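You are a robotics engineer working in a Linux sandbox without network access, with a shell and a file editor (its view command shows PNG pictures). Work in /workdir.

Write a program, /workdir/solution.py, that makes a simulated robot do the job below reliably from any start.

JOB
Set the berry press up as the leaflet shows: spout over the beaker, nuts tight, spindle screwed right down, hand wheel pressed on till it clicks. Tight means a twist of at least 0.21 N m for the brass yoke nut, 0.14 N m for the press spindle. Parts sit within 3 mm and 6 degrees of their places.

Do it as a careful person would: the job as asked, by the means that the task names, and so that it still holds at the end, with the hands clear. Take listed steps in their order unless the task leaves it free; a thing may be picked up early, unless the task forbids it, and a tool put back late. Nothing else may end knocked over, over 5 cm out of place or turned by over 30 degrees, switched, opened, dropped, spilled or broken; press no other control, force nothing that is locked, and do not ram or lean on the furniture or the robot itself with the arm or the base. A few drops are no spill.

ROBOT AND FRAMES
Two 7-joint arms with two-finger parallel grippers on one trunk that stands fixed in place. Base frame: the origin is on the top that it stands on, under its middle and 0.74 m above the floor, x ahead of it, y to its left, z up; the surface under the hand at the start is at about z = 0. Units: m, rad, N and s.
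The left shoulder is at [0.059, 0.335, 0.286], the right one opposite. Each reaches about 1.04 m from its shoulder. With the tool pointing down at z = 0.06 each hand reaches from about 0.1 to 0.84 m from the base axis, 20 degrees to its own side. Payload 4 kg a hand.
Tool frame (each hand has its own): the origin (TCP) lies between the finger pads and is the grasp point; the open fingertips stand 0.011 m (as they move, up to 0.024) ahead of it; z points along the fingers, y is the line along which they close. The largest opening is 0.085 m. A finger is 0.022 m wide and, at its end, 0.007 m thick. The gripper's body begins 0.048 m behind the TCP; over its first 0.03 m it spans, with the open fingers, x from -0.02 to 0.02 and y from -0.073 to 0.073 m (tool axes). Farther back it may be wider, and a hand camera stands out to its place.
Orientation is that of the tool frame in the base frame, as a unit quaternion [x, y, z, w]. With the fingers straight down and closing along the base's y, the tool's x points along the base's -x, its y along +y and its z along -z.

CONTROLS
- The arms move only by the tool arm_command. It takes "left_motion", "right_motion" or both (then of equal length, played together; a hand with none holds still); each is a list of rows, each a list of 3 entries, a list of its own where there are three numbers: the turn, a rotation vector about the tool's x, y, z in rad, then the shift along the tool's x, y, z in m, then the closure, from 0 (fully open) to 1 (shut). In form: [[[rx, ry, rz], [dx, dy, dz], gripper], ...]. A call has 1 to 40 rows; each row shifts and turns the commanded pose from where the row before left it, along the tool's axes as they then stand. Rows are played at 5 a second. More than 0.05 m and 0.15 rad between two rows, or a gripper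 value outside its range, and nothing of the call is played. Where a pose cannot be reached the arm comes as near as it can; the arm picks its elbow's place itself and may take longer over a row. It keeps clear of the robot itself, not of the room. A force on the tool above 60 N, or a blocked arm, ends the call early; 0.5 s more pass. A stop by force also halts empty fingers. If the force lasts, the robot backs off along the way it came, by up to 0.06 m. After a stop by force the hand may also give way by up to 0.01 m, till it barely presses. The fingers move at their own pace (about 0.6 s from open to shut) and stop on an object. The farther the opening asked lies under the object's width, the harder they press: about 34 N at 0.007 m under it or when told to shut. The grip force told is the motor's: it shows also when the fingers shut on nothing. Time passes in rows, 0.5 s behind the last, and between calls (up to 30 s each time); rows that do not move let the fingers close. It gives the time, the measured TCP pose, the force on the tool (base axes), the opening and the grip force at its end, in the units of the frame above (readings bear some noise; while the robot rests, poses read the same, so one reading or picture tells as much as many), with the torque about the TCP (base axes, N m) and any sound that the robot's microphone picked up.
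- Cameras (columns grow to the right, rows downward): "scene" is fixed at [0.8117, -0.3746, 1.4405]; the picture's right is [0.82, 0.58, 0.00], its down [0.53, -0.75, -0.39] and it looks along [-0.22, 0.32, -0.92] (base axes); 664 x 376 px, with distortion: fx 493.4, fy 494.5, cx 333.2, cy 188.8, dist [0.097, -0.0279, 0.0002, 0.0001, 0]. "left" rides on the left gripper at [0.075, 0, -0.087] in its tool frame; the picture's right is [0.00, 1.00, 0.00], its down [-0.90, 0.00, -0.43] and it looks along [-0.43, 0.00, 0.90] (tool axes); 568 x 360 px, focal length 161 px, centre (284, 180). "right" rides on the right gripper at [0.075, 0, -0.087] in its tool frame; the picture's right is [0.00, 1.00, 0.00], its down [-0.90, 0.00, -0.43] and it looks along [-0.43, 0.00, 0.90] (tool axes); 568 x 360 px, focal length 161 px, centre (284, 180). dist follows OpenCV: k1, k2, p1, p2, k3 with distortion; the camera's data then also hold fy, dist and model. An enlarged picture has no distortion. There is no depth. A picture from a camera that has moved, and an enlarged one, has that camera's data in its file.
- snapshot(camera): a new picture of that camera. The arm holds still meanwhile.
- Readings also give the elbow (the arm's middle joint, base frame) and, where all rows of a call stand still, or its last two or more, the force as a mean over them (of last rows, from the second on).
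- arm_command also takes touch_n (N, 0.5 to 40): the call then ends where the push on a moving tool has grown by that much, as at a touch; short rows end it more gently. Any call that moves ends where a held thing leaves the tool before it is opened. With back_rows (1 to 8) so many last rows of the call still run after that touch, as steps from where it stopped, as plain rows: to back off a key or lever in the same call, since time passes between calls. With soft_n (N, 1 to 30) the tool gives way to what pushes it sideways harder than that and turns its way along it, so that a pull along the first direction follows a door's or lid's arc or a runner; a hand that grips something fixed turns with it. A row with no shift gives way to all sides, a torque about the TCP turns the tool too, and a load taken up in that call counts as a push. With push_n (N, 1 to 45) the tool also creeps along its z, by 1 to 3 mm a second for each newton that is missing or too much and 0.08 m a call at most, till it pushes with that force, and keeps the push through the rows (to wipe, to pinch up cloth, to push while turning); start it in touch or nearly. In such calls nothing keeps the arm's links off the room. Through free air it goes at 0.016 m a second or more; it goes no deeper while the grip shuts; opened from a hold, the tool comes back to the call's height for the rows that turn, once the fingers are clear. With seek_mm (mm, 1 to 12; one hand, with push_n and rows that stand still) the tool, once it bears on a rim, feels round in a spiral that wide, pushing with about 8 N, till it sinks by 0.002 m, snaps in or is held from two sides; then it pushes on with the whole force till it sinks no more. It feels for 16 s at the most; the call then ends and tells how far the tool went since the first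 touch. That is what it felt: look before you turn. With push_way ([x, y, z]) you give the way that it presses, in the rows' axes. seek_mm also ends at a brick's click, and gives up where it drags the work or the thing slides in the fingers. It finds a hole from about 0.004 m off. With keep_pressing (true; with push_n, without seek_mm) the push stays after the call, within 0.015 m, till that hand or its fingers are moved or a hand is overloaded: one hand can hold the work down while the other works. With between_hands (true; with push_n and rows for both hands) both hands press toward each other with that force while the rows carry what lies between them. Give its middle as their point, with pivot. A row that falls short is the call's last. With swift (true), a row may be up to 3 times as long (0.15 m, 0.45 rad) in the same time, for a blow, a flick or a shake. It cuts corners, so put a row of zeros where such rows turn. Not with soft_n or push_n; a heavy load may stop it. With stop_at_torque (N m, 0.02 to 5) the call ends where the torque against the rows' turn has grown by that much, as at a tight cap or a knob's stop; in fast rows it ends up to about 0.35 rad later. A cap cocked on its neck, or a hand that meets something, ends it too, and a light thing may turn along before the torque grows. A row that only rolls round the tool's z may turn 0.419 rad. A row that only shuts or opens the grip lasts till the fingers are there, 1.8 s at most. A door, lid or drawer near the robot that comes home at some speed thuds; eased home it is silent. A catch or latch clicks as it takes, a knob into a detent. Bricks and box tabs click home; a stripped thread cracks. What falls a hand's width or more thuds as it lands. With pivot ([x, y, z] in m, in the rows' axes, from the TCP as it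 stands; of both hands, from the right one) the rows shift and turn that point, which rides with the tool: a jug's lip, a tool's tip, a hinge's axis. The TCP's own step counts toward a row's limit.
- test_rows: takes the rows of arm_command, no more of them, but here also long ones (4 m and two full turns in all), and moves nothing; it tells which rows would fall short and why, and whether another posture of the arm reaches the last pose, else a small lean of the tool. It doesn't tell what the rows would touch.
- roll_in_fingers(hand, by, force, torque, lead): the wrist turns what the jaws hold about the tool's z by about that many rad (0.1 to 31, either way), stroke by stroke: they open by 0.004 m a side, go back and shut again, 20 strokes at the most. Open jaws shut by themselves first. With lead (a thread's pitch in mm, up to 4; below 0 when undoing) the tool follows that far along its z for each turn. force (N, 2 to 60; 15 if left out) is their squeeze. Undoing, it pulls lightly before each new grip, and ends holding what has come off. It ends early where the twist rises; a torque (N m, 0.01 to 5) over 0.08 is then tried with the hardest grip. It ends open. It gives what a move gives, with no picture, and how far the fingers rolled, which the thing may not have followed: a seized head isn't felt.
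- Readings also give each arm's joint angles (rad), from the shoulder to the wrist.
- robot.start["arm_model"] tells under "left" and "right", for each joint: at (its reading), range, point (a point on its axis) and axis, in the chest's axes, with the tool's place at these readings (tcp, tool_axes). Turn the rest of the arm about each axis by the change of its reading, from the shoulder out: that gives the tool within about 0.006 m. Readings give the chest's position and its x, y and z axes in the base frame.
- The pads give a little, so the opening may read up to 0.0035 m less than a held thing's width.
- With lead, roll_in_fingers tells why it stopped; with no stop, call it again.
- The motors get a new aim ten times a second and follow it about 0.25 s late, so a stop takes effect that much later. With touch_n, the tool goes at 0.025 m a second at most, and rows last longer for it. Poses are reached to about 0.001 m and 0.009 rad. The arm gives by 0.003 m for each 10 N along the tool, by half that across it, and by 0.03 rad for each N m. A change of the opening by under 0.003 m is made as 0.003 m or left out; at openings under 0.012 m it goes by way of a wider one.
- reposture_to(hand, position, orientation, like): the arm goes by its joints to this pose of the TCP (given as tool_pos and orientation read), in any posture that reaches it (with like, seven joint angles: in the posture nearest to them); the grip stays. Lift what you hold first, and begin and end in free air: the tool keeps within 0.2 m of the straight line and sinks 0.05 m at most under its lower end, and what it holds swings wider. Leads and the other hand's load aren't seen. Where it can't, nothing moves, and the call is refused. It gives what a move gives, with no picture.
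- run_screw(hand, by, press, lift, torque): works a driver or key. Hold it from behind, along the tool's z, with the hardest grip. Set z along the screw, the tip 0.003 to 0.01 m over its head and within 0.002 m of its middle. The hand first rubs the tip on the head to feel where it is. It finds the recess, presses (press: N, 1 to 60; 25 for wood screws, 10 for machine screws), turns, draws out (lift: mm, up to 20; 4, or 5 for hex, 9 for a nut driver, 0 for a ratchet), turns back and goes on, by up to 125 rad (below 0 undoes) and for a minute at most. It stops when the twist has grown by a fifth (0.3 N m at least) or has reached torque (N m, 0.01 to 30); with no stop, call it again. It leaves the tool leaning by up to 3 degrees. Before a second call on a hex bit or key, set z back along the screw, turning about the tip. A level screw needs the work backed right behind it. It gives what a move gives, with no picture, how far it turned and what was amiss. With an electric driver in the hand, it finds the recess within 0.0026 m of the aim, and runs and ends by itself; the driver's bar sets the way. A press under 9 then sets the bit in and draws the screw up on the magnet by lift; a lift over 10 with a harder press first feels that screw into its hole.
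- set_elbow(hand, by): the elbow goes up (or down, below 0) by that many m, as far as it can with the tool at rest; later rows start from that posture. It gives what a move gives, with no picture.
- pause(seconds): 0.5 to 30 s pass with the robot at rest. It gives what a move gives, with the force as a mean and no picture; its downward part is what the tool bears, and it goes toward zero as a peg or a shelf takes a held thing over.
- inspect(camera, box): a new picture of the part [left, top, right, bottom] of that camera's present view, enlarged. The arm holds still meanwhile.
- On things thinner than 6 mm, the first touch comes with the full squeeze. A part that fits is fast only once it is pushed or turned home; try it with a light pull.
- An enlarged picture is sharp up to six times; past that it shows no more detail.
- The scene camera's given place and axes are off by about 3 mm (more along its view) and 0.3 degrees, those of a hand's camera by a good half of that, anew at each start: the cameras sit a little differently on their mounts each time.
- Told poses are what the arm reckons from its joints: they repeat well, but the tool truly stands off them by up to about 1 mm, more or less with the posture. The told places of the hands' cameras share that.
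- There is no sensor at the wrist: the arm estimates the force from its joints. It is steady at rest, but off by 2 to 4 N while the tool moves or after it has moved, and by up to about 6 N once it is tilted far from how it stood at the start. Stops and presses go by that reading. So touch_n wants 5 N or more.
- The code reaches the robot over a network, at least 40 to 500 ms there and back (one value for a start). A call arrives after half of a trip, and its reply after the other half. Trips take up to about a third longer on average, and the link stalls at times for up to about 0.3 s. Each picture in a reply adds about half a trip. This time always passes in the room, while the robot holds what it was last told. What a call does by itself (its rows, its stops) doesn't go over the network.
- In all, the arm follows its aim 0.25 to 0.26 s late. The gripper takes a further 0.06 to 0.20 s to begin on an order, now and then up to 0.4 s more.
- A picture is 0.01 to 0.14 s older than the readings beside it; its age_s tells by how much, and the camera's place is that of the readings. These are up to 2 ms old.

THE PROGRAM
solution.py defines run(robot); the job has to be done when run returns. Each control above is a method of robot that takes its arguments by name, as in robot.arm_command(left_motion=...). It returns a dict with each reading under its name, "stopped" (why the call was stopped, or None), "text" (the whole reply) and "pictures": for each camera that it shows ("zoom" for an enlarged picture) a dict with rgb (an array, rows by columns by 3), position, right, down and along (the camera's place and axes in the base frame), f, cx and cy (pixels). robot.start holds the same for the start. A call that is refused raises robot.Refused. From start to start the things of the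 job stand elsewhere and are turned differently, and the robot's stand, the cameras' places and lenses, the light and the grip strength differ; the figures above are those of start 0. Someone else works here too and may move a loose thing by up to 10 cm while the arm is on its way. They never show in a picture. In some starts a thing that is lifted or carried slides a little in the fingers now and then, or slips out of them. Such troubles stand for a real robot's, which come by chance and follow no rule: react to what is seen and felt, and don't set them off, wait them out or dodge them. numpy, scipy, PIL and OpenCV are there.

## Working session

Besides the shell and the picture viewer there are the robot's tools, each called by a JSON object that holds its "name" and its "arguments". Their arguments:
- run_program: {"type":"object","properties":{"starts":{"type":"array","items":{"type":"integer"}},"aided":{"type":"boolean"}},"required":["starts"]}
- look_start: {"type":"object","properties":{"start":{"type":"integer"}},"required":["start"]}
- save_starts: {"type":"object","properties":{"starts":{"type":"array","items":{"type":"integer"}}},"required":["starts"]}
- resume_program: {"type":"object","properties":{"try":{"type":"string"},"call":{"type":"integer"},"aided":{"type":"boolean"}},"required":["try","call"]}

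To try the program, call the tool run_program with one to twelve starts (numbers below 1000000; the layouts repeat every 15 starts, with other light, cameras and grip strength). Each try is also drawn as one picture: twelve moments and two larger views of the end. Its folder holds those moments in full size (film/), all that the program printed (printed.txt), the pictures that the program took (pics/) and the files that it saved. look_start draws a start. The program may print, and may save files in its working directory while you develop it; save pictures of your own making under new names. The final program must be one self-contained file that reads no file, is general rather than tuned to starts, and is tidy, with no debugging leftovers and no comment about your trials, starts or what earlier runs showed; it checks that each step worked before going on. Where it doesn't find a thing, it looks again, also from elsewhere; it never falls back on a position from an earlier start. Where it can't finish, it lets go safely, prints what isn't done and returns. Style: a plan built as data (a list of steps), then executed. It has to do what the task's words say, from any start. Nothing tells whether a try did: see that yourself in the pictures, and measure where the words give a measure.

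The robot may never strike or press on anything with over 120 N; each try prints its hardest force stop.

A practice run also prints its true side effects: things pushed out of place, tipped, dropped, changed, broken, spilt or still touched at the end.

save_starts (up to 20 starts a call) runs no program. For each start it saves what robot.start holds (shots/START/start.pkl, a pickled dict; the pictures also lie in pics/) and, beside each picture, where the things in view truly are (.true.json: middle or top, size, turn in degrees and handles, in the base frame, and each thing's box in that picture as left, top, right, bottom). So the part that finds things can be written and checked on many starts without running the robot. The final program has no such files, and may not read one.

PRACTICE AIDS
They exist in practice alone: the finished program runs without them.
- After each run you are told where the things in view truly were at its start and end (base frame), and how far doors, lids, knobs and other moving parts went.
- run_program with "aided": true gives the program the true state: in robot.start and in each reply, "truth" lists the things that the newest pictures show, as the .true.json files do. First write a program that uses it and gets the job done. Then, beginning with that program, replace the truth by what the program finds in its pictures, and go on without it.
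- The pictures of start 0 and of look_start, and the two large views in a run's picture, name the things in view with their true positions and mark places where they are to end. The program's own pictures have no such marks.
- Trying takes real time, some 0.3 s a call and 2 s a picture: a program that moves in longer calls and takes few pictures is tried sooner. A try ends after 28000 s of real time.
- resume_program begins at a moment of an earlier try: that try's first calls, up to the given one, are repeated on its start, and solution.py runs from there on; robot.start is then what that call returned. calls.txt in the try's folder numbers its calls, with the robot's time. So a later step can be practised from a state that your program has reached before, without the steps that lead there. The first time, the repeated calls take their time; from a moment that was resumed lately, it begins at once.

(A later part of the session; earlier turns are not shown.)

```bash
cd /workdir && cat src/c_parts.py
```

```text
# ---------------------------------------------------------------------------------------------
# The parts: their shapes, their looks and how they can be held
# ---------------------------------------------------------------------------------------------

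POST_X = 0.078
BEAKER_Y = -0.088
SPINDLE_BALANCE = 0.065
TILTS = np.radians([0, 3, -3, 10, -10, 20, -20, 30, -30, 38, -38, 45, -45, 52, -52])
ALL_ROUND = np.radians(np.arange(0, 360, 15))


def fingertip(opening):
    """How far the fingertips stand ahead of the TCP."""
    return np.sqrt(0.0571 ** 2 - (opening / 2 - 0.0054) ** 2) - 0.0324


@dataclass
class Grip:
    """The tool's pose in a part's frame, the width gripped, and the opening before and after."""
    pose: np.ndarray
    width: float
    gap: float
    cost: float = 0.0
    seats: bool = True


def pinches(height, width, gap, y=0.0, yaws=(0,), tilts=TILTS, **more):
    """Grips from above, upright or tilted, whose pads come down to height."""
    return [Grip(at(yaw=yaw) @ at(0, y, height + 0.008 * np.cos(tilt) + 0.011 * abs(np.sin(tilt)), flip)
                 @ pitched(tilt) @ DOWN @ at(z=0.008 - fingertip(width)), width, gap, abs(tilt), **more)
            for tilt in tilts for yaw in yaws for flip in ((0, np.pi) if y else (0,))]


def disc(radius, bore=0.0):
    points = grid(span(radius, 0.002), span(radius, 0.002))
    return points[(norm(points, axis=1) <= radius) & (norm(points, axis=1) >= bore)]


def patch(x0, x1, y0, y1, mirrored=(1, 1)):
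    points = grid(np.arange(x0, x1 + 1e-6, 0.002), np.arange(y0, y1 + 1e-6, 0.002))
    return np.vstack([points, points * mirrored])


@dataclass(eq=False)
class Kind:
    """A kind of thing.

    solids: signed distances that fill it. edges(eye): its edge points as they look from eye.
    looks: the colours that it shows from above, as (colours, height, points).
    turns: the yaws that leave it as it is. sure: the share of its edges that a picture has to bear out.
    """
    name: str
    radius: float
    height: float
    solids: list
    edges: object = None
    looks: list = field(default_factory=list)
    turns: np.ndarray = field(default_factory=lambda: np.zeros(1))
    grips: list = field(default_factory=list)
    sure: float = 0.48

    @property
    def round(self):
        return len(self.turns) > 4

    def distance(self, points):
        return np.min([solid(points) for solid in self.solids], axis=0)

    def sits(self, pose, seat):
        """Whether a pose is as good as the seat."""
        error = inverse(seat) @ pose
        turn = 0.0 if self.round else wrap(yaw_of(error) * len(self.turns)) / len(self.turns)
        return norm(error[:2, 3]) < 0.0025 and abs(error[2, 3]) < 0.003 and max(lean_of(error), abs(turn)) < 0.07

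    @cached_property
    def balls(self):
        """Balls (x, y, z, radius) that fill it."""
        points = grid(span(self.radius, 0.003), span(self.radius, 0.003), np.arange(0.003, self.height, 0.003))
        depth = -self.distance(points)
        points, sizes, balls = points[depth > 0], np.maximum(depth[depth > 0], 0.003), []
        while len(points):
            best = sizes.argmax()
            balls.append([*points[best], sizes[best]])
            apart = norm(points - points[best], axis=1) > sizes[best] + 0.009
            points, sizes = points[apart], sizes[apart]
        return np.array(balls)


@dataclass(eq=False)
class Thing:
    kind: Kind
    pose: np.ndarray
    fitted: bool = False
    examined: bool = False
    beneath: "Thing" = None
    missed_at: list = field(default_factory=list)

    def distance(self, points):
        return self.kind.distance((points - self.pose[:3, 3]) @ self.pose[:3, :3])

    def depths(self, eye, rays):
        """How far each ray from eye goes till it meets the thing."""
        flat = rays.reshape(-1, 3)
        far, going = np.zeros(len(flat)), np.arange(len(flat))
        while len(going):
            gaps = self.distance(eye + far[going, None] * flat[going])
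            far[going] += gaps
            going = going[(gaps > 0.003) & (far[going] < 2.0)]
        return far.reshape(rays.shape[:-1])

    def points(self, edges=None):
        """Its edge points in the base frame, as they look from aslant above."""
        return carry(self.pose, (edges or self.kind.edges)(np.array([0.2, 0.0, 0.4]))[:, :3])


def base_edges(eye):
    sides = [stroke([s * x0, y0, 0.0135], [s * x1, y1, 0.0135], 10) for s in (1, -1)
             for x0, y0, x1, y1 in ((0.094, -0.044, 0.094, 0.05), (0.04, -0.048, 0.09, -0.048),
                                    (0.04, 0.054, 0.09, 0.054), (0.0353, -0.054, 0.0353, -0.12))]
    return np.vstack([*sides, stroke([-0.031, -0.124, 0.0135], [0.031, -0.124, 0.0135], 10)])


def skeleton_edges(eye):
    """The frame's edges that still show when the press is built up."""
    return np.vstack([base_edges(eye), *[flanks(eye, 0.007, 0.12, 0.195, 8, x) for x in (POST_X, -POST_X)]])


def ring_edges(eye):
    return np.vstack([ring(0.0279, 0.0224, y=BEAKER_Y), ring(0.0306, 0.0224, y=BEAKER_Y)])


def pedestal_edges(eye):
    return np.vstack([ring(0.0456, 0.086), ring(0.0404, 0.086)])


def stud_edges(eye, x):
    return np.vstack([ring(0.003, 0.2315, x, count=16), flanks(eye, 0.004, 0.219, 0.229, 6, x)])


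def post_edges(eye):
    return np.vstack([edges for x in (POST_X, -POST_X) for edges in (
        stud_edges(eye, x), ring(0.007, 0.2005, x, count=20), flanks(eye, 0.007, 0.17, 0.197, 6, x))])


def yoke_end_edges(side):
    """The edges that show where a stud stands out of the yoke."""
    x = side * POST_X
    sides = [stroke([x - side * 0.02, y, 0.216], [x + side * 0.014, y, 0.216], 6) for y in (-0.0148, 0.0148)]
    return lambda eye: np.vstack([stud_edges(eye, x), stud_edges(eye, x), *sides])


def spout_edges(eye):
    return np.vstack([stroke([x, -0.061, 0.0259], [x, -0.077, 0.0259], 10) for x in (-0.0105, -0.0084, 0.0084, 0.0105)])


def rim_edges(eye):
    return np.vstack([ring(0.0555, 0.031, arc=(-70, 250)), ring(0.0525, 0.031, arc=(-70, 250))])


def yoke_edges(eye):
    holes = [ring(0.0046, 0.016, x, count=14) for x in (POST_X, -POST_X)]
    return np.vstack([border(-0.0957, 0.0957, -0.0148, 0.0148, 0.016, 0.007), *holes, bush_edges(eye)])


def bush_edges(eye):
    return np.vstack([ring(0.0145, 0.022, count=24), ring(0.0095, 0.022, count=24)])


def spindle_radius(stations):
    return np.select([stations < 0.028, stations < 0.078], [0.0055, 0.0068], 0.0133)


def spindle_edges(eye):
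    arcs = [facing(eye, r, z, 7) for r, z in ((0.0055, 0.003), (0.0138, 0.078), (0.0138, 0.0935), (0.0115, 0.096))]
    return np.vstack([flanks(eye, 0.0055, 0.004, 0.027), flanks(eye, 0.0138, 0.079, 0.093, 7), *arcs])


def spindle_outline(eye):
    return np.vstack([flanks(eye, 0.0055, 0.002, 0.027, 6), flanks(eye, 0.007, 0.031, 0.074), facing(eye, 0.0055, 0, 4),
                      flanks(eye, 0.0138, 0.08, 0.094, 5), facing(eye, 0.0138, 0.078, 7), facing(eye, 0.0125, 0.095, 7)])


def head_edges(eye):
    return np.vstack([ring(0.0115, 0.096, count=24), ring(0.0138, 0.0935, count=24),
                      flanks(eye, 0.0138, 0.079, 0.093, 5), facing(eye, 0.0138, 0.078, 8)])


def rim_of_basket(eye):
    return np.vstack([ring(0.0411, 0.075), ring(0.0372, 0.075)])


def knob_edges(eye):
    return np.vstack([ring(0.011, 0.026, count=20), ring(0.009, 0.028, count=20)])


def leaflet_point(x, share):
    """The point of the leaflet's sheet that lies a share of the way up."""
    return [x, -0.0965 + 0.15 * share, 0.265 * share]


def leaflet_row(colours, share, x0, x1):
    _, y, z = leaflet_point(0, share)
    return colours, z, patch(x0, x1, y - 0.004, y + 0.004)


def leaflet_edges(eye):
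    uprights = [stroke(leaflet_point(x, 0.05), leaflet_point(x, 0.9), 20) for x in (-0.21, -0.1, 0, 0.1, 0.21)]
    levels = [stroke(leaflet_point(-0.2, up), leaflet_point(0.2, up), 24) for up in (0.015, 0.335, 0.62, 1)]
    return np.vstack(uprights + levels)


def leaflet_wedge(p):
    return outside(abs(p[..., 0]) - 0.21, p[..., 2] - 0.265, 0.492 * p[..., 2] - 0.87 * (p[..., 1] + 0.0965)) - 0.004


INK = "red brown black brass wood"
GROUND = "table shade"

LEAFLET = Kind(
    "leaflet", 0.23, 0.265, [leaflet_wedge], leaflet_edges,
    [(GROUND, 0.0, patch(-0.2, 0.2, -0.125, -0.11)), (GROUND, 0.0, patch(0.225, 0.24, -0.09, -0.03, (-1, 1))),
     leaflet_row("pale", 0.04, -0.2, 0.1), leaflet_row("pale", 0.33, -0.2, 0.08), leaflet_row("pale", 0.6, -0.2, 0.2),
     leaflet_row("pale", 0.18, -0.13, -0.08), leaflet_row(INK, 0.21, 0.12, 0.18), leaflet_row(INK, 0.2, 0.03, 0.05)])

WALL = Kind("wall", 9.0, 9.0, [lambda p: -p[..., 1]], lambda eye: stroke([-0.5, 0, 0], [0.5, 0, 0], 100))

FRAME = Kind(
    "press frame", 0.13, 0.2315,
    [brick(-0.095, 0.095, -0.05, 0.055, 0, 0.015), brick(-0.036, 0.036, -0.125, 0, 0, 0.015),
     drum(0.031, 0, 0.0225, y=BEAKER_Y), drum(0.025, 0, 0.07), drum(0.046, 0.066, 0.086),
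     *[drum(radius, 0, top, x) for x in (POST_X, -POST_X) for radius, top in ((0.007, 0.2005), (0.004, 0.2315))]],
    lambda eye: np.vstack([base_edges(eye), ring_edges(eye)[::2], pedestal_edges(eye)[::2]]),
    [("red", 0.014, patch(0.05, 0.09, -0.044, 0.05, (-1, 1))), ("red", 0.014, patch(-0.03, 0.03, -0.12, -0.05)),
     (GROUND, 0.0, patch(0.046, 0.09, -0.12, -0.06, (-1, 1))),
     (GROUND, 0.0, patch(0.104, 0.116, -0.045, 0.05, (-1, 1)))])

HOLDER = Kind(
    "spindle holder", 0.057, 0.04, [brick(-0.04, 0.04, -0.04, 0.04, 0, 0.008), drum(0.016, 0, 0.04)],
    lambda eye: np.vstack([border(-0.0398, 0.0398, -0.0398, 0.0398, 0.008), ring(0.0158, 0.04, count=24),
                           ring(0.0074, 0.04, count=12)]),
    [("brown", 0.01, patch(-0.036, 0.036, 0.02, 0.036, (1, -1))),
     ("brown", 0.01, patch(0.02, 0.036, -0.036, 0.036, (-1, 1))),
     (GROUND, 0.0, np.vstack([patch(-0.04, 0.04, 0.046, 0.052, (1, -1)), patch(0.046, 0.052, -0.04, 0.04, (-1, 1))]))],
    np.radians([0, 90, 180, 270]))

BEAKER = Kind(
    "beaker", 0.025, 0.055, [drum(0.025, 0, 0.055)],
    lambda eye: np.vstack([ring(0.025, 0.055), ring(0.0217, 0.055), flanks(eye, 0.025, 0.005, 0.05)]),
    [("pale", 0.055, disc(0.026, 0.02)), ("pale shade", 0.055, disc(0.02)), ("shade", 0.045, disc(0.014)),
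     (GROUND, 0.0, disc(0.05, 0.038))],
    ALL_ROUND, pinches(0.028, 0.0497, 0.072))

PAN = Kind(
    "juice pan", 0.083, 0.031,
    [drum(0.0555, 0, 0.031, bore=0.052), drum(0.0555, 0, 0.011), brick(-0.011, 0.011, -0.08, -0.05, 0.004, 0.026)],
    lambda eye: np.vstack([rim_edges(eye), spout_edges(eye)]),
    [("pale", 0.02, disc(0.035)), ("pale", 0.025, disc(0.054, 0.04)), ("pale", 0.02, patch(-0.008, 0.008, -0.08, -0.06)),
     (GROUND, 0.0, disc(0.078, 0.066))],
    grips=pinches(0.013, 0.0037, 0.02, 0.0545)
    + pinches(0.013, 0.0037, 0.02, 0.0545, np.radians([-120, -60, 60, 120]), seats=False))

BASKET = Kind(
    "basket", 0.042, 0.075, [drum(0.042, 0, 0.075, bore=0.037), drum(0.04, 0, 0.05)],
    lambda eye: np.vstack([rim_of_basket(eye), flanks(eye, 0.0413, 0.005, 0.07)]),
    [("red", 0.052, disc(0.022)), ("wood table brown", 0.075, disc(0.042, 0.036)), ("brown wood", 0.06, disc(0.04, 0.03)),
     (GROUND, 0.0, disc(0.07, 0.056))],
    ALL_ROUND, pinches(0.055, 0.006, 0.022, 0.0392, tilts=TILTS[:9]), 0.42)

PLATE = Kind(
    "press plate", 0.036, 0.028, [drum(0.036, 0, 0.012), drum(0.011, 0, 0.028)],
    lambda eye: np.vstack([ring(0.036, 0.012), knob_edges(eye)]),
    [("wood", 0.012, disc(0.033, 0.022)), ("wood", 0.016, disc(0.02)), (GROUND, 0.0, disc(0.052, 0.042))],
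    ALL_ROUND, pinches(0.014, 0.0221, 0.036))

BLOCK = Kind(
    "pressure block", 0.019, 0.0304, [drum(0.019, 0, 0.0304)],
    lambda eye: np.vstack([ring(0.0181, 0.03, count=36), ring(0.01, 0.0303, count=24),
                           flanks(eye, 0.019, 0.003, 0.027, 6), facing(eye, 0.019, 0.0, 8)]),
    [("brown", 0.026, disc(0.019, 0.012)), ("pale", 0.03, disc(0.008)), (GROUND, 0.0, disc(0.04, 0.03))],
    ALL_ROUND, pinches(0.015, 0.0375, 0.056))

YOKE = Kind(
    "yoke", 0.097, 0.022, [brick(-0.096, 0.096, -0.015, 0.015, 0, 0.016), drum(0.0145, 0, 0.022)], yoke_edges,
    [("red", 0.016, patch(0.02, 0.092, -0.01, 0.01)), ("red", 0.016, patch(-0.092, -0.02, -0.01, 0.01)),
     ("brass", 0.022, disc(0.014, 0.008)), (GROUND, 0.0, patch(-0.09, 0.09, 0.024, 0.032, (1, -1)))],
    np.radians([0, 180]), pinches(0.003, 0.0299, 0.05), 0.55)

NUT = Kind(
    "nut", 0.0145, 0.017, [drum(0.0145, 0, 0.017)],
    lambda eye: np.vstack([ring(0.0145, 0.017, count=36), ring(0.0044, 0.017, count=16),
                           flanks(eye, 0.0145, 0.002, 0.015, 4), facing(eye, 0.0145, 0.0, 8)]),
    [("brass", 0.014, disc(0.013, 0.006)), (GROUND, 0.0, disc(0.03, 0.022))],
    ALL_ROUND, pinches(0.004, 0.0293, 0.048))

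WHEEL = Kind(
    "hand wheel", 0.047, 0.027, [drum(0.047, 0, 0.01), drum(0.021, 0, 0.027)],
    lambda eye: np.vstack([ring(0.047, 0.0093), ring(0.04, 0.01), ring(0.021, 0.024, count=24),
                           ring(0.018, 0.027, count=24)]),
    [("black", 0.01, disc(0.047, 0.04)), ("black", 0.024, disc(0.02)), ("shade table", 0.005, disc(0.038, 0.026)),
     (GROUND, 0.0, disc(0.064, 0.054))],
    ALL_ROUND, pinches(0.012, 0.0416, 0.06))

HEAD_GRIPS = [Grip(at(z=0.086) @ pitched(angle) @ DOWN @ at(x=0.004, z=0.007 - fingertip(0.0276)), 0.0276, 0.044,
                   abs(angle - np.pi / 4)) for angle in np.radians([45, 35, 55, 25, 65])]
SHAFT_GRIPS = [Grip(at(z=station) @ pitched(np.pi / 2) @ grip.pose, grip.width, grip.gap, grip.cost, seats=False)
               for station in (0.06, 0.045, 0.03) for grip in pinches(-0.004, 0.0131, 0.028, yaws=(0, np.pi))]
SPINDLE = Kind(
    "spindle", 0.014, 0.096, [drum(0.007, 0, 0.08), drum(0.014, 0.078, 0.096)], spindle_edges,
    [("pale", 0.012, patch(0.004, 0.076, -0.004, 0.004)), ("pale", 0.016, patch(0.08, 0.094, -0.011, 0.011)),
     ("table shade brown", 0.004, patch(0.0, 0.07, 0.013, 0.019)),
     ("table shade brown", 0.004, patch(0.0, 0.07, -0.019, -0.013)),
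     ("table shade brown", 0.004, np.vstack([patch(-0.016, -0.008, -0.01, 0.01), patch(0.106, 0.114, -0.01, 0.01)]))],
    ALL_ROUND, HEAD_GRIPS + SHAFT_GRIPS, 0.42)
LYING = at(z=0.0062) @ pitched(np.radians(84.5)) @ at(yaw=np.pi)

UNSEEN_FRAME = Kind("press frame", 0.14, 0.232, [drum(0.14, 0, 0.232)])
ROBOT_FEET = Kind("robot", 0.4, 2.0, [drum(0.06, 0, 0.12), drum(0.045, 0, 2.0),
                                      drum(0.05, 0, 0.33, 0.06, 0.33), drum(0.05, 0, 0.33, 0.06, -0.33)])
```

```bash
cd /workdir && cat dev/harness.py dev/lg.sh dev/build.sh dev/plan_test.py; grep -h FINAL runs/028_*/log.txt | cut -c1-400; grep -n "leant" runs/028_*/log.txt | cut -c1-250 | head -30
```

```text
# ================= development harness (not part of the final program) =================
import pickle, time, traceback, sys
np.set_printoptions(precision=4, suppress=True, linewidth=200)
_S = dict(job=None, n=0, calls=0, truth=[])
_KINDS = {k: v for k, v in list(globals().items()) if isinstance(v, Kind)}
def _kname(kind): return next(k for k, v in _KINDS.items() if v is kind)
def _log(*a):
    j = _S['job']
    with open('log.txt', 'a') as f: print(f"[{_S['calls']:3d} {j.readings['t'] if j else 0:6.1f}]", *a, file=f)
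import builtins
def print(*a, **k):
    if k: return builtins.print(*a, **k)
    _log('PRINT', *a)
    if sys.exc_info()[0]:
        _log('  at', ' < '.join(f.name for f in traceback.extract_tb(sys.exc_info()[2])[::-1] if not f.name.startswith('_')), *[f'{x.name[0]} {x.present().round(3)} q {x.angles.round(2)}' for x in _S['job'].arms if x.rest is None or norm(x.present() - x.rest) > .02])
    if not a[0].startswith(('done', 'NOT')): builtins.print(_S.get('step'), *a)
class _Proxy:
    def __init__(s, robot, start): s._r = robot; s.start = start; s.Refused = robot.Refused
    def __getattr__(s, name):
        def call(**k):
            _S['calls'] += 1
            r = getattr(s._r, name)(**k)
            if r.get('truth'): _S['truth'] = r['truth']
            extra = [l for l in r['text'].split('\n') if not l.startswith(('left_', 'right_', 'chest', 't:')) and 'joints allow a turn' not in l]
            if name == 'test_rows':
                if 'every row is in reach' not in r: _log('TEST', r['text'][:300].replace('\n', ' | '))
            elif name not in ('inspect', 'snapshot') and ([l for l in extra if not l.startswith('stops so far')] or r['stopped']):
                extra = [l.replace('the force on the tool changed by as much as was asked', 'TOUCH').split('; the commanded pose')[0] for l in extra]
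                h = k.get('hand') or ('left' if 'left_motion' in k else 'right')
                _log('  said', name, h[0], ' | '.join(extra)[:260], 'F', r[h + '_wrist_force'], 'z', r[h + '_tool_pos'][2], *(['elb', r[h + '_elbow']] if name == 'roll_in_fingers' else []))
            return r
        return call
def _pack(v): return dict(png=cv2.imencode('.png', v.rgb)[1], focal=v.focal, centre=v.centre, bend=v.bend, camera=v.camera, tool=v.tool, opening=v.opening, screens=[], more=dict(depths=v.depths))
def _save(tag, views, **k):
    _S['n'] += 1
    pickle.dump(dict(tag=tag, views=[_pack(v) for v in views], truth=_S['truth'], **k), open(f"fit{_S['n']:03d}.pkl", 'wb'))
    return _S['n']
def _err(kind, pose):
    c = carry(pose, [[0, {FRAME: -0.035, PAN: -0.0135}.get(kind, 0), kind.height / 2]])[0]
    ts = [t for t in _S['truth'] if t['name'].split()[-1] == kind.name.split()[-1]]
    if not ts: return ''
    t = min(ts, key=lambda t: norm(t['centre'] - c))
    a = '' if kind.round else ' yaw %.1f' % np.degrees(wrap((yaw_of(pose) - np.radians(t['yaw'])) * len(kind.turns)) / len(kind.turns))
    return f"err {np.round((c - t['centre']) * 1000, 1)}{a} tilt {np.degrees(lean_of(pose)):.1f}/{t['tilt']}"
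def _caller():
    n = sys._getframe(2).f_code.co_name
    return {'fit_loose': 'locate', 'fit_seated': 'check_seat'}.get(n, n)
def _wrap_fit(name):
    f = globals()[name]
    def g(views, thing, *a, **k):
        _S['depth'] = _S.get('depth', 0) + 1
        pose, s = f(views, thing, *a, **k); _S['depth'] -= 1
        if not _S['depth'] and _caller() != 'bear_out':
            n = _save(name, views, kind=_kname(thing.kind), guess=thing.pose, pose=pose, support=s, step=_S.get('step'), caller=_caller())
            _log(f"  fit{n} {_caller()} {thing.kind.name} s={s:.2f} moved {np.round((pose[:3,3]-thing.pose[:3,3])*1000,1)} {np.degrees(norm(turn_of(inverse(pose)@thing.pose))):.1f}deg", _err(thing.kind, pose))
        return pose, s
    globals()[name] = g
for _n in ('fit_standing', 'fit_pan', 'fit_lying', 'fit_fallen'): _wrap_fit(_n)
_look = Arm.look
def _look2(s, *a, **k): _S['view'] = _look(s, *a, **k); return _S['view']
Arm.look = _look2
_fl = fit_load
def fit_load(*a):
    r = _fl(*a); _S['sup'] = r[1]; return r
_ml = measure_load
def measure_load(arm, *a, **k):
    before, held = arm.load.pose, arm.held; ok = _ml(arm, *a, **k)
    n = _save('load', [_S['view']], kind=_kname(arm.load.kind), guess=before, pose=arm.load.pose, ok=ok, step=_S.get('step'), caller='load', nominal=inverse(arm.grip.pose))
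    p = at(z=fingertip(arm.opening) - .008); d = inverse(p) @ arm.held @ arm.grip.pose @ p
    _log(f"  fit{n} load {arm.load.kind.name} ok={ok} {_S['sup']:.2f} open {arm.opening:.4f} off {np.round(d[:3,3]*1000,1)} {np.degrees(turn_of(d)).round(1)}", _err(arm.load.kind, arm.load.pose))
    return ok
_fp = Job.find_parts
def _fp2(s, survey):
    _fp(s, survey); n = _save('survey', survey.views, things={k: t.pose for k, t in s.parts.items()}, fixtures=[t.pose for t in s.fixtures])
    _log('survey', n, 'wall', s.fixtures[2].pose[:2, 3], np.degrees(yaw_of(s.fixtures[2].pose)).round(1))
    for k, t in s.parts.items(): _log('    ', k, t.pose[:2, 3], _err(t.kind, t.pose))
Job.find_parts = _fp2
_take = Job.take
def _take2(s, way, thing):
    _log(f"take {thing.kind.name} {way.arm.name} cost {way.cost:.2f} grasp {way.arm.stance(way.grasp(thing))} goal {way.arm.stance(way.goal @ way.grip.pose)}")
    _take(s, way, thing); _log(f"  held {way.arm.opening:.4f} F {way.arm.reading('wrist_force')}")
Job.take = _take2
_lg = Job.let_go
def _lg2(arm):
    if arm.load: _log(f"  let go at z {arm.load.pose[2,3]:.4f} F {arm.reading('wrist_force')}")
    _lg(arm)
Job.let_go = staticmethod(_lg2)
_sink = Arm.sink
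def _sink2(s, *a, **k):
    hit = _sink(s, *a, **k); _log(f"  sank hit={hit} z {(s.load.pose if s.load else s.pose)[2,3]:.4f}"); return hit
Arm.sink = _sink2
_rp = Arm.reposture
def _rp2(s, angles):
    e, t, p = s.reading('elbow'), s.readings['t'], s.pose; _rp(s, angles)
    if s.readings['t'] > t: _log(f"  tuck {s.name} {e} -> {s.reading('elbow')} off {abs(s.angles - angles).max():.2f} tool {1000 * norm(s.pose - p):.1f} in {s.readings['t'] - t:.1f}s")
Arm.reposture = _rp2
_co = carry_out
def carry_out(step, job):
    i = PLAN.index(step) if False else [s is step for s in _FULL].index(True); _S['step'] = i
    pickle.dump(dict(parts={k: (t.pose, t.fitted, t.examined) for k, t in job.parts.items()}, fixtures=[(_kname(t.kind), t.pose) for t in job.fixtures], ground=job.free_ground,
                     arms=[(a.lens, a.rest, a.closure) for a in job.arms], start={k: job.start[k] for k in ('arm_model', 'chest position', 'chest axes')}, calls=_S['calls'], step=i), open(f'state{i}.pkl', 'wb'))
    _log(f'STEP {i} {step.words} (real {time.time() - _S["t0"]:.0f})')
    _co(step, job)
_FULL = list(PLAN)
_init = Job.__init__
def _init2(s, robot): _init(s, robot); _S['job'] = s
Job.__init__ = _init2
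_run = run
def run(robot):
    _S.update(t0=time.time(), n=0, calls=0); start = dict(robot.start); first = 0
    if _RESUME:
        st = pickle.load(open(_RESUME, 'rb')); start.update(st['start']); first = st['step']; _S['calls'] = st['calls']
        def ready(s):
            s.fixtures = [Thing(_KINDS[k], p) for k, p in st['fixtures']]
            s.leaflet, s.wall = s.fixtures[1:]
            for k, v in st['parts'].items(): s.parts[k].pose, s.parts[k].fitted, s.parts[k].examined = v
            s.room.things = s.fixtures + list(s.parts.values()); s.free_ground = st['ground']
            for a, v in zip(s.arms, st['arms']): a.lens, a.rest, a.closure = v
        Job.get_ready = ready
    PLAN[:] = _FULL[first:_LAST]
    _run(_Proxy(robot, start)); _log(f'END (real {time.time() - _S["t0"]:.0f})')
    T = robot.snapshot(camera='scene').get('truth') or []; F = [t for t in T if t['name'].endswith('frame')]
    if F:
        P = at(*F[0]['centre'][:2], 0, np.radians(F[0]['yaw'])) @ at(y=.035); out = []
        want = dict(beaker=(0, -.088, .0425), pan=(0, -.0135, .0935), basket=(0, 0, .1265), plate=(0, 0, .153), block=(0, 0, .166), yoke=(0, 0, .211), nut=(.078, 0, .2245), spindle=(0, 0, .231), wheel=(0, 0, .2755))
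        for t in T:
            k = t['name'].split()[-1]
            if k in want:
                c = carry(inverse(P), [t['centre']])[0]; c[0] = abs(c[0]) if k == 'nut' else c[0]; e = (c - want[k]) * 1000
                out.append(f"{k[:3]} {norm(e[:2]):.1f}/{e[2]:.0f}" + (f"/{np.degrees(wrap(np.radians(t['yaw'] - F[0]['yaw']))):.0f}d" if k == 'pan' else '') + (f" t{t['tilt']}" if t['tilt'] else ''))
        _log('FINAL', ' '.join(out))
#!/bin/bash
# lg.sh RUN FROM_CALL TO_CALL
awk -v a=$2 -v b=$3 '{ if (match($0,/^\[ *[0-9]+/)) n=substr($0,2,RLENGTH-1)+0; if (n>=a && n<=b) print }' /workdir/runs/$1/log.txt | cut -c1-${4:-175} | grep -v "sank\|File \|~~~\|\^^^\|^$\|raise \|^    \|\]      \|<run_path>\|PRINT done"
#!/bin/bash
# build.sh final | build.sh dev [LAST_STEP_EXCL [STATE_FILE]]
cd /workdir; cat src/[a-y]_*.py > /tmp/sol.py
if [ "$1" != final ]; then cat dev/harness.py >> /tmp/sol.py; echo "_LAST=${2:-99}; _RESUME='$3'" >> /tmp/sol.py; fi
cp /tmp/sol.py solution.py; python3 -c "import solution" && wc -l solution.py
exec(open('/workdir/dev/lib.py').read())
import time
NAMES={'first nut':'nut','second nut':'nut2'}
def set_arm(a,stance):
    P=tool_pose(stance); q=np.array([-a.bearing(P),.2,0,1.6,0,1.35,-a.side*a.twist(stance)])
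    P0=a.chain.place(q)[0]; q=a.chain.track(q,tool_pose(between([a.stance(P0),stance,stance])))[0][-1]
    a.readings.update({a.name+'_tool_pos':P[:3,3],a.name+'_orientation':Rotation.from_matrix(P[:3,:3]).as_quat(),a.name+'_joint angles':q})
def set_q(a,q):
    P,pts,_=a.chain.place(q)
    a.readings.update({a.name+'_tool_pos':P[:3,3],a.name+'_orientation':Rotation.from_matrix(P[:3,:3]).as_quat(),a.name+'_joint angles':q,a.name+'_elbow':pts[3]})
def _follow(a,stances,*_,**k):
    t=a.chain.track(a.angles,tool_pose(between([a.present(),*stances])));  set_q(a,t[0][-1]); LOG.append(('move',a.name,abs(t[1][:,1]).max()))
def _rep(a,q):
    if norm(q-a.angles)<.05: return
    P=a.pose; e=a.chain.place(a.angles)[1][3]; dev=max(norm(a.chain.place(a.angles+s*(q-a.angles))[0][:3,3]-P[:3,3]) for s in (.25,.5,.75)); set_q(a,q); LOG.append(('tuck',a.name,e,a.reading('elbow'),round(dev*1000,1)))
LOG=[]; Arm.follow=_follow; Arm.reposture=_rep; Arm.can_follow=lambda a,s:True
def mock(n,rng=None):
    class R: start=start_of(n); Refused=KeyError
    j=Job(R); T=truth_of(n%15); L=tpose(T,'leaflet')
    wy=round(yaw_of(L)/(np.pi/4))*np.pi/4; wall=at(yaw=wy)@at(y={0:.428,4:.428,2:.783,1:.584}[abs(round(wy/np.pi*4))])
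    j.leaflet.pose,j.wall.pose=L,wall; j.room.things=list(j.fixtures)
    fr=tpose(T,'frame'); j.room.things=j.fixtures+[Thing(UNSEEN_FRAME,fr)]
    for a in j.arms: j.room.choose_rest(a,fr)
    j.rest()
    for a in j.arms:
        for x,y in SURVEY_SPOTS:
            spot=np.array([x,a.side*y,0.]); st=j.room.viewpoints(a,spot,.42)
            if st and min(t.distance(spot) for t in j.fixtures)>.03:
                try: j.room.travel(a,st[0][1])
                except NoRoute: print(n,'no view',a.name,x,y)
        j.rest(a)
    j.room.things=list(j.fixtures)
    for k,K in PARTS.items():
        P=tpose(T,NAMES.get(k,k))
        if K is SPINDLE:
            t=T['spindle']; P=at(*t['centre'],np.radians(t['yaw']+90))@pitched(np.radians(min(t['tilt'],180-t['tilt'])))@at(z=-.048)@at(yaw=np.pi)
        j.parts[k]=Thing(K,P)
    j.room.things+=list(j.parts.values())
    g=grid(np.arange(0.2, 0.8, 0.03), span(0.54, 0.03), [0]); d=carry(inverse(wall),g)[:,1]; j.free_ground=g[(d<-.08)&(d>-.7)]
    return j
def desc(w,t): 
    g=w.arm.stance(w.grasp(t)); s=w.arm.stance(w.goal@w.grip.pose)
    return f"{w.arm.name[0].upper()}{np.degrees(norm(g[3:5])):.0f}/{np.degrees(norm(s[3:5])):.0f}({w.cost:.1f})"
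def test(j,tag):
    t0=time.time(); out=f'{tag:>2} '
    for st in PLAN:
        t=j.parts[st.part]
        if not isinstance(st,Put): continue
        out+=st.part[:3]+':'
        for _ in range(3):
            p=Planner(j.room,t); w=p.direct(st.seat(j),st.drop+.012,[])
            if w: out+=desc(w,t)+' '; break
            w=p.aside(st.seat(j),j.free_spots(t),[])
            if not w: out+='FAIL!!! '; break
            out+=desc(w,t)+'>'; t.pose=w.goal
        t.pose=st.seat(j); t.fitted=True
        if t.kind is SPINDLE: t.pose=raised(t.pose,-.012)
    print(out,f'{time.time()-t0:.0f}s',flush=True)
    if os.environ.get('V'): print(*LOG,sep='\n')
    LOG.clear()
if sys.argv[0].endswith('plan_test.py'):
    for n in map(int,sys.argv[1:]): test(mock(n),n)
def from_state(run,i):
    st=pickle.load(open(f'/workdir/runs/{run}/state{i}.pkl','rb')); n=int(run.split('start')[1])
    class R: start=dict(start_of(n%15),**st['start']); Refused=KeyError
    j=Job(R); j.fixtures=[Thing(KINDS[k],p) for k,p in st['fixtures']]; j.leaflet,j.wall=j.fixtures[1:]; j.parts={k:Thing(PARTS[k],*v) for k,v in st['parts'].items()}; j.parts['spindle'].beneath=j.parts['holder']
    j.room.things=j.fixtures+list(j.parts.values()); j.free_ground=st['ground']
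    for a,v in zip(j.arms,st['arms']): a.lens,a.rest,a.closure=v; set_arm(a,a.rest)
    return j
[426 1168.5] FINAL bea 1.3/-1 pan 0.7/1/-1d bas 0.4/1 pla 1.4/0 blo 1.7/0 yok 1.0/0 nut 0.6/-1 nut 0.7/-1 spi 1.0/0 whe 1.0/1
[488 1323.9] FINAL bea 1.4/-1 pan 0.5/1/0d bas 0.0/1 pla 1.4/0 blo 1.4/0 yok 1.0/0 nut 0.0/-1 nut 0.0/-1 spi 1.0/0 whe 1.0/1
[383 1067.7] FINAL bea 1.4/-1 pan 0.6/1/0d bas 0.2/1 pla 0.8/0 blo 1.0/0 yok 0.2/0 nut 0.5/-1 nut 1.0/-1 spi 0.2/0 whe 0.2/1
[236  390.5] FINAL bea 1.5/-1 pan 1.0/1/1d bas 0.7/1 pla 1.2/0 blo 0.7/0 yok 0.7/0 nut 0.6/7 nut 100.4/-216 spi 276.9/-216 t91 whe 395.9/-262
[  2   11.7] FINAL bea 138.8/-15 pan 376.0/-78/100d bas 225.2/-88 pla 372.0/-139 blo 343.3/-151 yok 195.6/-200 nut 88.6/-216 nut 115.7/-216 spi 213.4/-213 t84 whe 349.1/-262
[406 1185.2] FINAL bea 1.0/-1 pan 0.8/1/0d bas 1.7/1 pla 1.7/0 blo 1.4/0 yok 1.1/0 nut 0.7/-1 nut 0.5/-1 spi 1.1/0 whe 1.1/1
[467 1247.8] FINAL bea 0.2/-1 pan 0.5/0/0d bas 1.3/0 pla 0.8/-0 blo 1.8/-0 yok 0.2/-0 nut 0.9/-1 nut 0.7/-1 spi 0.2/-0 whe 0.2/0
[426 1173.2] FINAL bea 0.6/-0 pan 0.7/1/0d bas 0.9/1 pla 1.0/0 blo 1.0/0 yok 0.7/0 nut 1.0/-0 nut 0.4/-0 spi 0.7/0 whe 0.7/1
[436 1167.4] FINAL bea 1.0/-1 pan 0.5/1/0d bas 1.0/1 pla 0.0/0 blo 1.4/0 yok 0.0/0 nut 0.0/-1 nut 0.0/-1 spi 0.0/0 whe 0.0/1
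[403 1262.2] FINAL bea 0.1/-1 pan 0.9/1/1d bas 0.8/1 pla 0.9/0 blo 0.9/0 yok 0.7/0 nut 0.3/-1 nut 0.6/-1 spi 0.7/0 whe 0.7/1
[416 1153.8] FINAL bea 1.5/-0 pan 1.2/1/-1d bas 0.2/1 pla 1.0/0 blo 1.0/0 yok 0.2/0 nut 0.9/-0 nut 0.7/-0 spi 0.2/0 whe 0.2/1
[418 1202.0] FINAL bea 0.4/-1 pan 1.0/1/3d bas 1.9/1 pla 1.3/0 blo 1.3/0 yok 0.1/0 nut 0.8/-1 nut 0.8/-1 spi 0.1/0 whe 0.1/1
runs/028_start73/log.txt:111:[234  379.1]   said roll_in_fingers l the left upper arm leant on something, up to 59 N | hardest press of base, trunk or arm so far: 55 N | stops so far: 1 | stopped: the arm was blocked (upper arm on something outside) 
runs/028_start73/log.txt:112:[235  388.3]   said arm_command l the left upper arm leant on something, up to 24 N | hardest press of base, trunk or arm so far: 55 N | stops so far: 1 F [2.5, -0.7, -1.2] z 0.251
runs/028_start73/log.txt:113:[236  389.5]   said arm_command l the left upper arm leant on something, up to 57 N | hardest press of base, trunk or arm so far: 55 N | stops so far: 2 | stopped in row 3 (left hand): the arm was blocked (upper arm on so
```

```bash
cd /workdir && sed -n 88,130p runs/028_start73/log.txt | cut -c1-420; cat runs/028_start74/log.txt | cut -c1-300; grep -h "tuck\|roll_in" runs/028_start7[0-2]/log.txt | cut -c1-330 | head -60
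```

```text
[185  311.5]   fit36 peek press frame s=0.80 moved [1.1 0.1 0.7] 0.1deg err [0.7 0.2 0.5] yaw -0.4 tilt 0.0/0
[186  311.5]   fit37 load yoke ok=True 0.91 open 0.0300 off [-0.   0.  -0.2] [ 0.  -0.   0.1] err [ 0.8 -0.1  1.4] yaw -0.6 tilt 0.1/0
[189  313.8]   fit38 load yoke ok=True 0.93 open 0.0300 off [-0.   0.  -0.2] [-0.   0.2  0.1] err [ 0.4 -0.3  1.4] yaw -0.6 tilt 0.1/0
[194  318.5]   said arm_command r stopped in row 26 (right hand): TOUCH F [1.0, 0.1, -1.3] z 0.2297
[194  324.3]   sank hit=True z 0.2014
[194  324.3]   let go at z 0.2014 F [ 1.   0.1 -1.3]
[197  328.1]   fit39 check_seat yoke s=0.81 moved [0.2 0.5 1.1] 0.1deg err [1.2 0.1 1.1] yaw -0.3 tilt 0.0/0
[197  328.1] PRINT done: set the yoke on the posts
[197  328.1] STEP 6 start the first nut (real 583)
[199  332.9] take nut left cost 0.28 grasp [ 0.356  -0.012   0.0279 -0.     -0.     -1.8326] goal [ 0.4477  0.1369  0.2514 -0.     -0.     -0.3911]
[202  338.4]   fit40 locate nut s=0.85 moved [-1.5  0.1  0.7] 0.0deg err [0.5 0.1 0.2] tilt 0.0/0
[204  340.6]   fit41 locate nut s=0.76 moved [-0.4 -0.4  0.5] 0.0deg err [ 0.1 -0.3  0.7] tilt 0.0/0
[210  351.6]   held 0.0300 F [ 2.3  0.5 -0.6]
[213  356.5]   fit42 peek press frame s=0.88 moved [-1.4 -0.5  0.3] 0.0deg err [-0.7 -0.2  0. ] yaw -0.4 tilt 0.0/0
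[214  356.5]   fit43 load nut ok=True 0.68 open 0.0300 off [-0.1 -0.  -0.1] [ 0.  -0.1  0. ] err [-0.1 -0.2  0.6] tilt 0.2/1
[217  358.8]   fit44 load nut ok=True 0.74 open 0.0300 off [-0.1  0.  -0.2] [ 0.  -0.1 -0. ] err [0.6 0.1 0.5] tilt 0.3/1
[222  363.4]   said arm_command l stopped in row 10 (left hand): TOUCH F [2.3, 0.2, 0.0] z 0.2521
[222  366.3]   sank hit=True z 0.2243
[222  366.3]   let go at z 0.2243 F [2.3 0.2 0. ]
[225  370.2]   fit45 check_seat nut s=0.69 moved [0.2 0.2 0.3] 0.0deg err [ 0.4 -0.3  0.3] tilt 0.0/0
[225  370.2] PRINT done: start the first nut
[225  370.2] STEP 7 tighten the first nut (real 657)
[228  371.9]   fit46 stand_over nut s=0.66 moved [ 0.1 -0.1  0.4] 0.0deg err [ 0.5 -0.5  0.4] tilt 0.0/0
[234  379.1]   said roll_in_fingers l the left upper arm leant on something, up to 59 N | hardest press of base, trunk or arm so far: 55 N | stops so far: 1 | stopped: the arm was blocked (upper arm on something outside) | fingers rolled: 3.211 | strokes: 2 F [-0.5, 1.3, -0.6] z 0.2508 elb [0.28, 0.393, 0.639]
[235  388.3]   said arm_command l the left upper arm leant on something, up to 24 N | hardest press of base, trunk or arm so far: 55 N | stops so far: 1 F [2.5, -0.7, -1.2] z 0.251
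[236  389.5]   said arm_command l the left upper arm leant on something, up to 57 N | hardest press of base, trunk or arm so far: 55 N | stops so far: 2 | stopped in row 3 (left hand): the arm was blocked (upper arm on something outside) F [4.7, 2.2, 0.6] z 0.2525
[236  390.5] PRINT   the left arm met something on its way: stopped in row 3 (left hand): the arm was blocked (upper arm on something outside); the commanded pose is now the measured one
[236  390.5]   at follow < withdraw < let_go < do < carry_out l [ 0.441  0.132  0.252 -0.018  0.009 -4.091] q [-0.24  0.59 -1.17  1.62  0.57  1.3   3.07]
[236  390.5] PRINT   the left arm has no free route
[236  390.5]   at travel < rest < free_hands < carry_out l [ 0.441  0.132  0.252 -0.018  0.009 -4.091] q [-0.24  0.59 -1.17  1.62  0.57  1.3   3.07]
[236  390.5] PRINT   the left arm has no free route
[236  390.5]   at travel < rest < free_hands < carry_out l [ 0.441  0.132  0.252 -0.018  0.009 -4.091] q [-0.24  0.59 -1.17  1.62  0.57  1.3   3.07]
[236  390.5] PRINT   the left arm has no free route
[236  390.5]   at travel < rest < free_hands < carry_out l [ 0.441  0.132  0.252 -0.018  0.009 -4.091] q [-0.24  0.59 -1.17  1.62  0.57  1.3   3.07]
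[236  390.5] PRINT   the left arm has no free route
[236  390.5]   at travel < rest < free_hands < carry_out l [ 0.441  0.132  0.252 -0.018  0.009 -4.091] q [-0.24  0.59 -1.17  1.62  0.57  1.3   3.07]
[236  390.5] PRINT   the left arm has no free route
[236  390.5]   at travel < rest < free_hands < carry_out l [ 0.441  0.132  0.252 -0.018  0.009 -4.091] q [-0.24  0.59 -1.17  1.62  0.57  1.3   3.07]
[236  390.5] PRINT   the left arm has no free route
[236  390.5]   at travel < rest < free_hands < carry_out l [ 0.441  0.132  0.252 -0.018  0.009 -4.091] q [-0.24  0.59 -1.17  1.62  0.57  1.3   3.07]
[236  390.5] PRINT   the left arm has no free route
[236  390.5]   at travel < rest < free_hands < carry_out l [ 0.441  0.132  0.252 -0.018  0.009 -4.091] q [-0.24  0.59 -1.17  1.62  0.57  1.3   3.07]
[236  390.5] PRINT stopped: 8 attempts failed
[  2   11.7] PRINT stopped: the right arm has no free route
[  2   11.7]   at travel < rest < get_ready < run r [ 0.51  -0.366  0.268  0.002  0.    -3.142] q [ 0.53  0.47  0.93  1.55 -0.39  1.32 -2.69]
[  2   11.7] PRINT could not bring the hands clear: the right arm has no free route
[  2   11.7]   at travel < rest < free_hands < run r [ 0.51  -0.366  0.268  0.002  0.    -3.142] q [ 0.53  0.47  0.93  1.55 -0.39  1.32 -2.69]
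[  2   11.7] PRINT NOT done: stand the beaker in its ring
[  2   11.7] PRINT NOT done: set the pan on the frame, spout over the beaker
[  2   11.7] PRINT NOT done: set the basket in the pan
[  2   11.7] PRINT NOT done: lay the plate in the basket
[  2   11.7] PRINT NOT done: set the block on the plate
[  2   11.7] PRINT NOT done: set the yoke on the posts
[  2   11.7] PRINT NOT done: start the first nut
[  2   11.7] PRINT NOT done: tighten the first nut
[  2   11.7] PRINT NOT done: start the second nut
[  2   11.7] PRINT NOT done: tighten the second nut
[  2   11.7] PRINT NOT done: stand the spindle in the yoke
[  2   11.7] PRINT NOT done: screw the spindle right down
[  2   11.7] PRINT NOT done: set the hand wheel on the spindle
[  2   11.7] PRINT NOT done: press the hand wheel on till it clicks
[  2   11.7] END (real 23)
[  2   11.7] FINAL bea 138.8/-15 pan 376.0/-78/100d bas 225.2/-88 pla 372.0/-139 blo 343.3/-151 yok 195.6/-200 nut 88.6/-216 nut 115.7/-216 spi 213.4/-213 t84 whe 349.1/-262
[  1    8.0]   tuck right [ 0.1742 -0.3589  0.6901] -> [ 0.1411 -0.3008  0.6979] off 0.05 tool 4.1 in 8.0s
[  4   22.1]   tuck left [0.1632 0.3521 0.6931] -> [0.137  0.2911 0.698 ] off 0.05 tool 6.3 in 7.6s
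[ 45  102.6]   tuck left [0.1469 0.0541 0.5918] -> [0.211  0.0968 0.6021] off 0.01 tool 7.6 in 2.1s
[ 61  123.6]   tuck left [0.3129 0.1241 0.551 ] -> [0.293  0.1011 0.5511] off 0.01 tool 2.9 in 1.5s
[236  385.4]   tuck left [0.309  0.152  0.5742] -> [0.3219 0.1769 0.5769] off 0.00 tool 0.3 in 1.5s
[243  392.7]   said roll_in_fingers l fingers rolled: 16.232 | strokes: 6 F [0.4, -1.0, -0.8] z 0.2485 elb [0.37, 0.2381, 0.5559]
[244  455.8]   said roll_in_fingers l fingers rolled: 15.708 | strokes: 6 F [0.5, -1.5, -1.3] z 0.2466 elb [0.3679, 0.2331, 0.5561]
[245  527.6]   said roll_in_fingers l fingers rolled: 5.603 | strokes: 4 | stopped: the twist at the wrist rose to the torque asked for F [-0.9, -1.2, -0.4] z 0.2452 elb [0.351, 0.2162, 0.5679]
[249  573.8]   tuck left [0.3469 0.2089 0.569 ] -> [0.319  0.1702 0.576 ] off 0.02 tool 4.1 in 2.3s
[281  619.5]   tuck left [0.1799 0.182  0.6609] -> [0.203  0.2091 0.6632] off 0.01 tool 5.0 in 1.7s
[288  627.2]   said roll_in_fingers l fingers rolled: 16.581 | strokes: 6 F [-0.3, -0.8, -0.5] z 0.249 elb [0.3208, 0.2918, 0.6131]
[289  690.8]   said roll_in_fingers l fingers rolled: 15.708 | strokes: 6 F [-0.6, -1.5, -1.4] z 0.2462 elb [0.325, 0.2981, 0.6113]
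[290  762.4]   said roll_in_fingers l fingers rolled: 5.603 | strokes: 4 | stopped: the twist at the wrist rose to the torque asked for F [-0.7, -0.7, -1.6] z 0.245 elb [0.276, 0.264, 0.641]
[294  807.9]   tuck left [0.2639 0.2669 0.649 ] -> [0.2011 0.2091 0.6632] off 0.02 tool 6.3 in 2.8s
[301  819.1]   tuck left [0.372  0.1961 0.5349] -> [0.382  0.2271 0.536 ] off 0.02 tool 0.4 in 1.5s
[306  830.4]   tuck left [0.405  0.2571 0.5159] -> [0.4021 0.228  0.509 ] off 0.01 tool 2.9 in 1.6s
[351  931.5]   tuck left [0.158  0.005  0.5351] -> [0.1919 0.0199 0.5379] off 0.02 tool 0.3 in 1.6s
[368  960.4]   tuck left [0.2489 0.1082 0.5891] -> [0.194 0.084 0.6  ] off 0.02 tool 0.4 in 2.2s
[377  973.0]   said roll_in_fingers l fingers rolled: 15.533 | strokes: 6 F [-0.1, -1.7, -0.9] z 0.2888 elb [0.324, 0.262, 0.6069]
[378 1036.5]   said roll_in_fingers l fingers rolled: 9.425 | strokes: 6 | stopped: the twist at the wrist rose to the torque asked for F [0.1, -0.9, -1.4] z 0.2843 elb [0.2691, 0.2019, 0.6279]
[382 1104.5]   tuck left [0.266 0.202 0.629] -> [0.2381 0.161  0.6281] off 0.04 tool 2.9 in 2.2s
[  3   14.6]   tuck right [ 0.2    -0.3629  0.6809] -> [ 0.1588 -0.289   0.6931] off 0.05 tool 8.5 in 3.1s
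[ 79  158.5]   tuck left [-0.082   0.322   0.6821] -> [-0.0012  0.4071  0.695 ] off 0.04 tool 4.8 in 3.7s
[139  272.2]   tuck left [0.2168 0.3    0.6751] -> [0.201  0.3571 0.6811] off 0.00 tool 2.9 in 2.7s
[148  288.2]   tuck left [-0.0721  0.3449  0.6848] -> [-0.0078  0.409   0.6929] off 0.06 tool 6.3 in 3.3s
[310  564.9]   tuck left [0.344  0.3371 0.5959] -> [0.3189 0.2659 0.611 ] off 0.02 tool 4.6 in 2.9s
[345  620.8]   said roll_in_fingers l fingers rolled: 15.533 | strokes: 6 F [1.1, 1.6, 0.6] z 0.2495 elb [0.3681, 0.257, 0.5629]
[346  683.2]   said roll_in_fingers l fingers rolled: 15.708 | strokes: 6 F [-0.3, 1.2, -0.3] z 0.2472 elb [0.371, 0.261, 0.561]
[347  755.3]   said roll_in_fingers l fingers rolled: 6.51 | strokes: 5 | stopped: the twist at the wrist rose to the torque asked for F [-0.6, 1.6, -0.2] z 0.2463 elb [0.3379, 0.215, 0.5798]
[387  864.5]   said roll_in_fingers l fingers rolled: 15.533 | strokes: 6 F [0.3, 0.4, 0.4] z 0.249 elb [0.351, 0.357, 0.588]
[388  927.0]   said roll_in_fingers l fingers rolled: 15.882 | strokes: 6 F [0.5, 1.0, -1.0] z 0.2472 elb [0.356, 0.3578, 0.5841]
[389  999.0]   said roll_in_fingers l fingers rolled: 6.51 | strokes: 5 | stopped: the twist at the wrist rose to the torque asked for F [0.2, 0.9, -0.1] z 0.2458 elb [0.3271, 0.286, 0.6081]
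[414 1089.7]   tuck left [0.2979 0.3239 0.6329] -> [0.274  0.2601 0.6409] off 0.03 tool 11.0 in 2.0s
[420 1099.5]   tuck left [0.238  0.069  0.5638] -> [0.2819 0.1241 0.5779] off 0.01 tool 6.9 in 3.0s
[439 1130.0]   said roll_in_fingers l fingers rolled: 15.533 | strokes: 6 F [0.4, 0.4, -0.8] z 0.2892 elb [0.356, 0.2842, 0.5809]
[440 1191.6]   said roll_in_fingers l fingers rolled: 8.936 | strokes: 5 | stopped: the twist at the wrist rose to the torque asked for F [0.3, 0.2, 0.3] z 0.2855 elb [0.3459, 0.2719, 0.589]
[474 1300.7]   tuck left [0.3282 0.259  0.602 ] -> [0.3169 0.2351 0.6048] off 0.01 tool 0.4 in 1.9s
[  3   14.2]   tuck right [ 0.2129 -0.2239  0.664 ] -> [ 0.1691 -0.3232  0.692 ] off 0.02 tool 4.9 in 3.0s
[ 41   84.9]   tuck left [0.2732 0.1119 0.5758] -> [0.1929 0.0749 0.5931] off 0.02 tool 2.9 in 2.7s
[213  344.1]   tuck right [ 0.3   -0.223  0.615] -> [ 0.26   -0.1769  0.623 ] off 0.03 tool 6.3 in 1.8s
[237  371.2]   said roll_in_fingers r fingers rolled: 16.406 | strokes: 6 F [-1.5, 0.1, 0.2] z 0.248 elb [0.1482, -0.052, 0.5892]
[238  438.9]   said roll_in_fingers r fingers rolled: 12.566 | strokes: 5 F [-1.1, 0.1, 0.8] z 0.2446 elb [0.144, -0.053, 0.591]
[239  500.2]   said roll_in_fingers r fingers rolled: 8.744 | strokes: 5 | stopped: the twist at the wrist rose to the torque asked for F [-0.3, -0.4, 1.5] z 0.2432 elb [0.1411, -0.165, 0.664]
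[243  561.4]   tuck right [ 0.1291 -0.1821  0.6739] -> [ 0.1559 -0.2799  0.693 ] off 0.02 tool 4.7 in 3.5s
[246  567.2]   tuck left [0.0729 0.326  0.7061] -> [0.0729 0.326  0.7061] off 0.23 tool 0.1 in 1.9s
[258  587.8]   tuck left [0.1311 0.0499 0.5911] -> [0.1801 0.064  0.5891] off 0.01 tool 4.0 in 1.8s
[282  613.5]   said roll_in_fingers l fingers rolled: 16.581 | strokes: 6 F [0.0, 0.1, -1.6] z 0.2482 elb [0.334, 0.243, 0.593]
[283  676.8]   said roll_in_fingers l fingers rolled: 15.708 | strokes: 6 F [-0.2, 0.8, -0.8] z 0.2451 elb [0.3371, 0.2459, 0.5909]
[284  748.7]   said roll_in_fingers l fingers rolled: 5.603 | strokes: 4 | stopped: the twist at the wrist rose to the torque asked for F [0.3, 0.0, -1.3] z 0.2439 elb [0.263, 0.233, 0.6411]
[288  795.1]   tuck left [0.2499 0.2409 0.65  ] -> [0.1499 0.1959 0.675 ] off 0.06 tool 6.3 in 3.3s
[325  860.6]   tuck right [ 0.239  -0.262   0.6601] -> [ 0.237  -0.3289  0.6679] off 0.00 tool 4.9 in 2.5s
[328  867.0]   tuck right [ 0.13   -0.3099  0.6999] -> [ 0.1181 -0.2932  0.7012] off 0.02 tool 0.5 in 1.7s
[335  874.3]   said roll_in_fingers r fingers rolled: 15.359 | strokes: 6 F [-0.7, -1.7, 1.6] z 0.2871 elb [0.1228, -0.281, 0.6992]
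[336  936.6]   said roll_in_fingers r fingers rolled: 9.652 | strokes: 6 | stopped: the twist at the wrist rose to the torque asked for F [-0.7, -1.9, 1.9] z 0.2826 elb [0.1412, -0.305, 0.6981]
```

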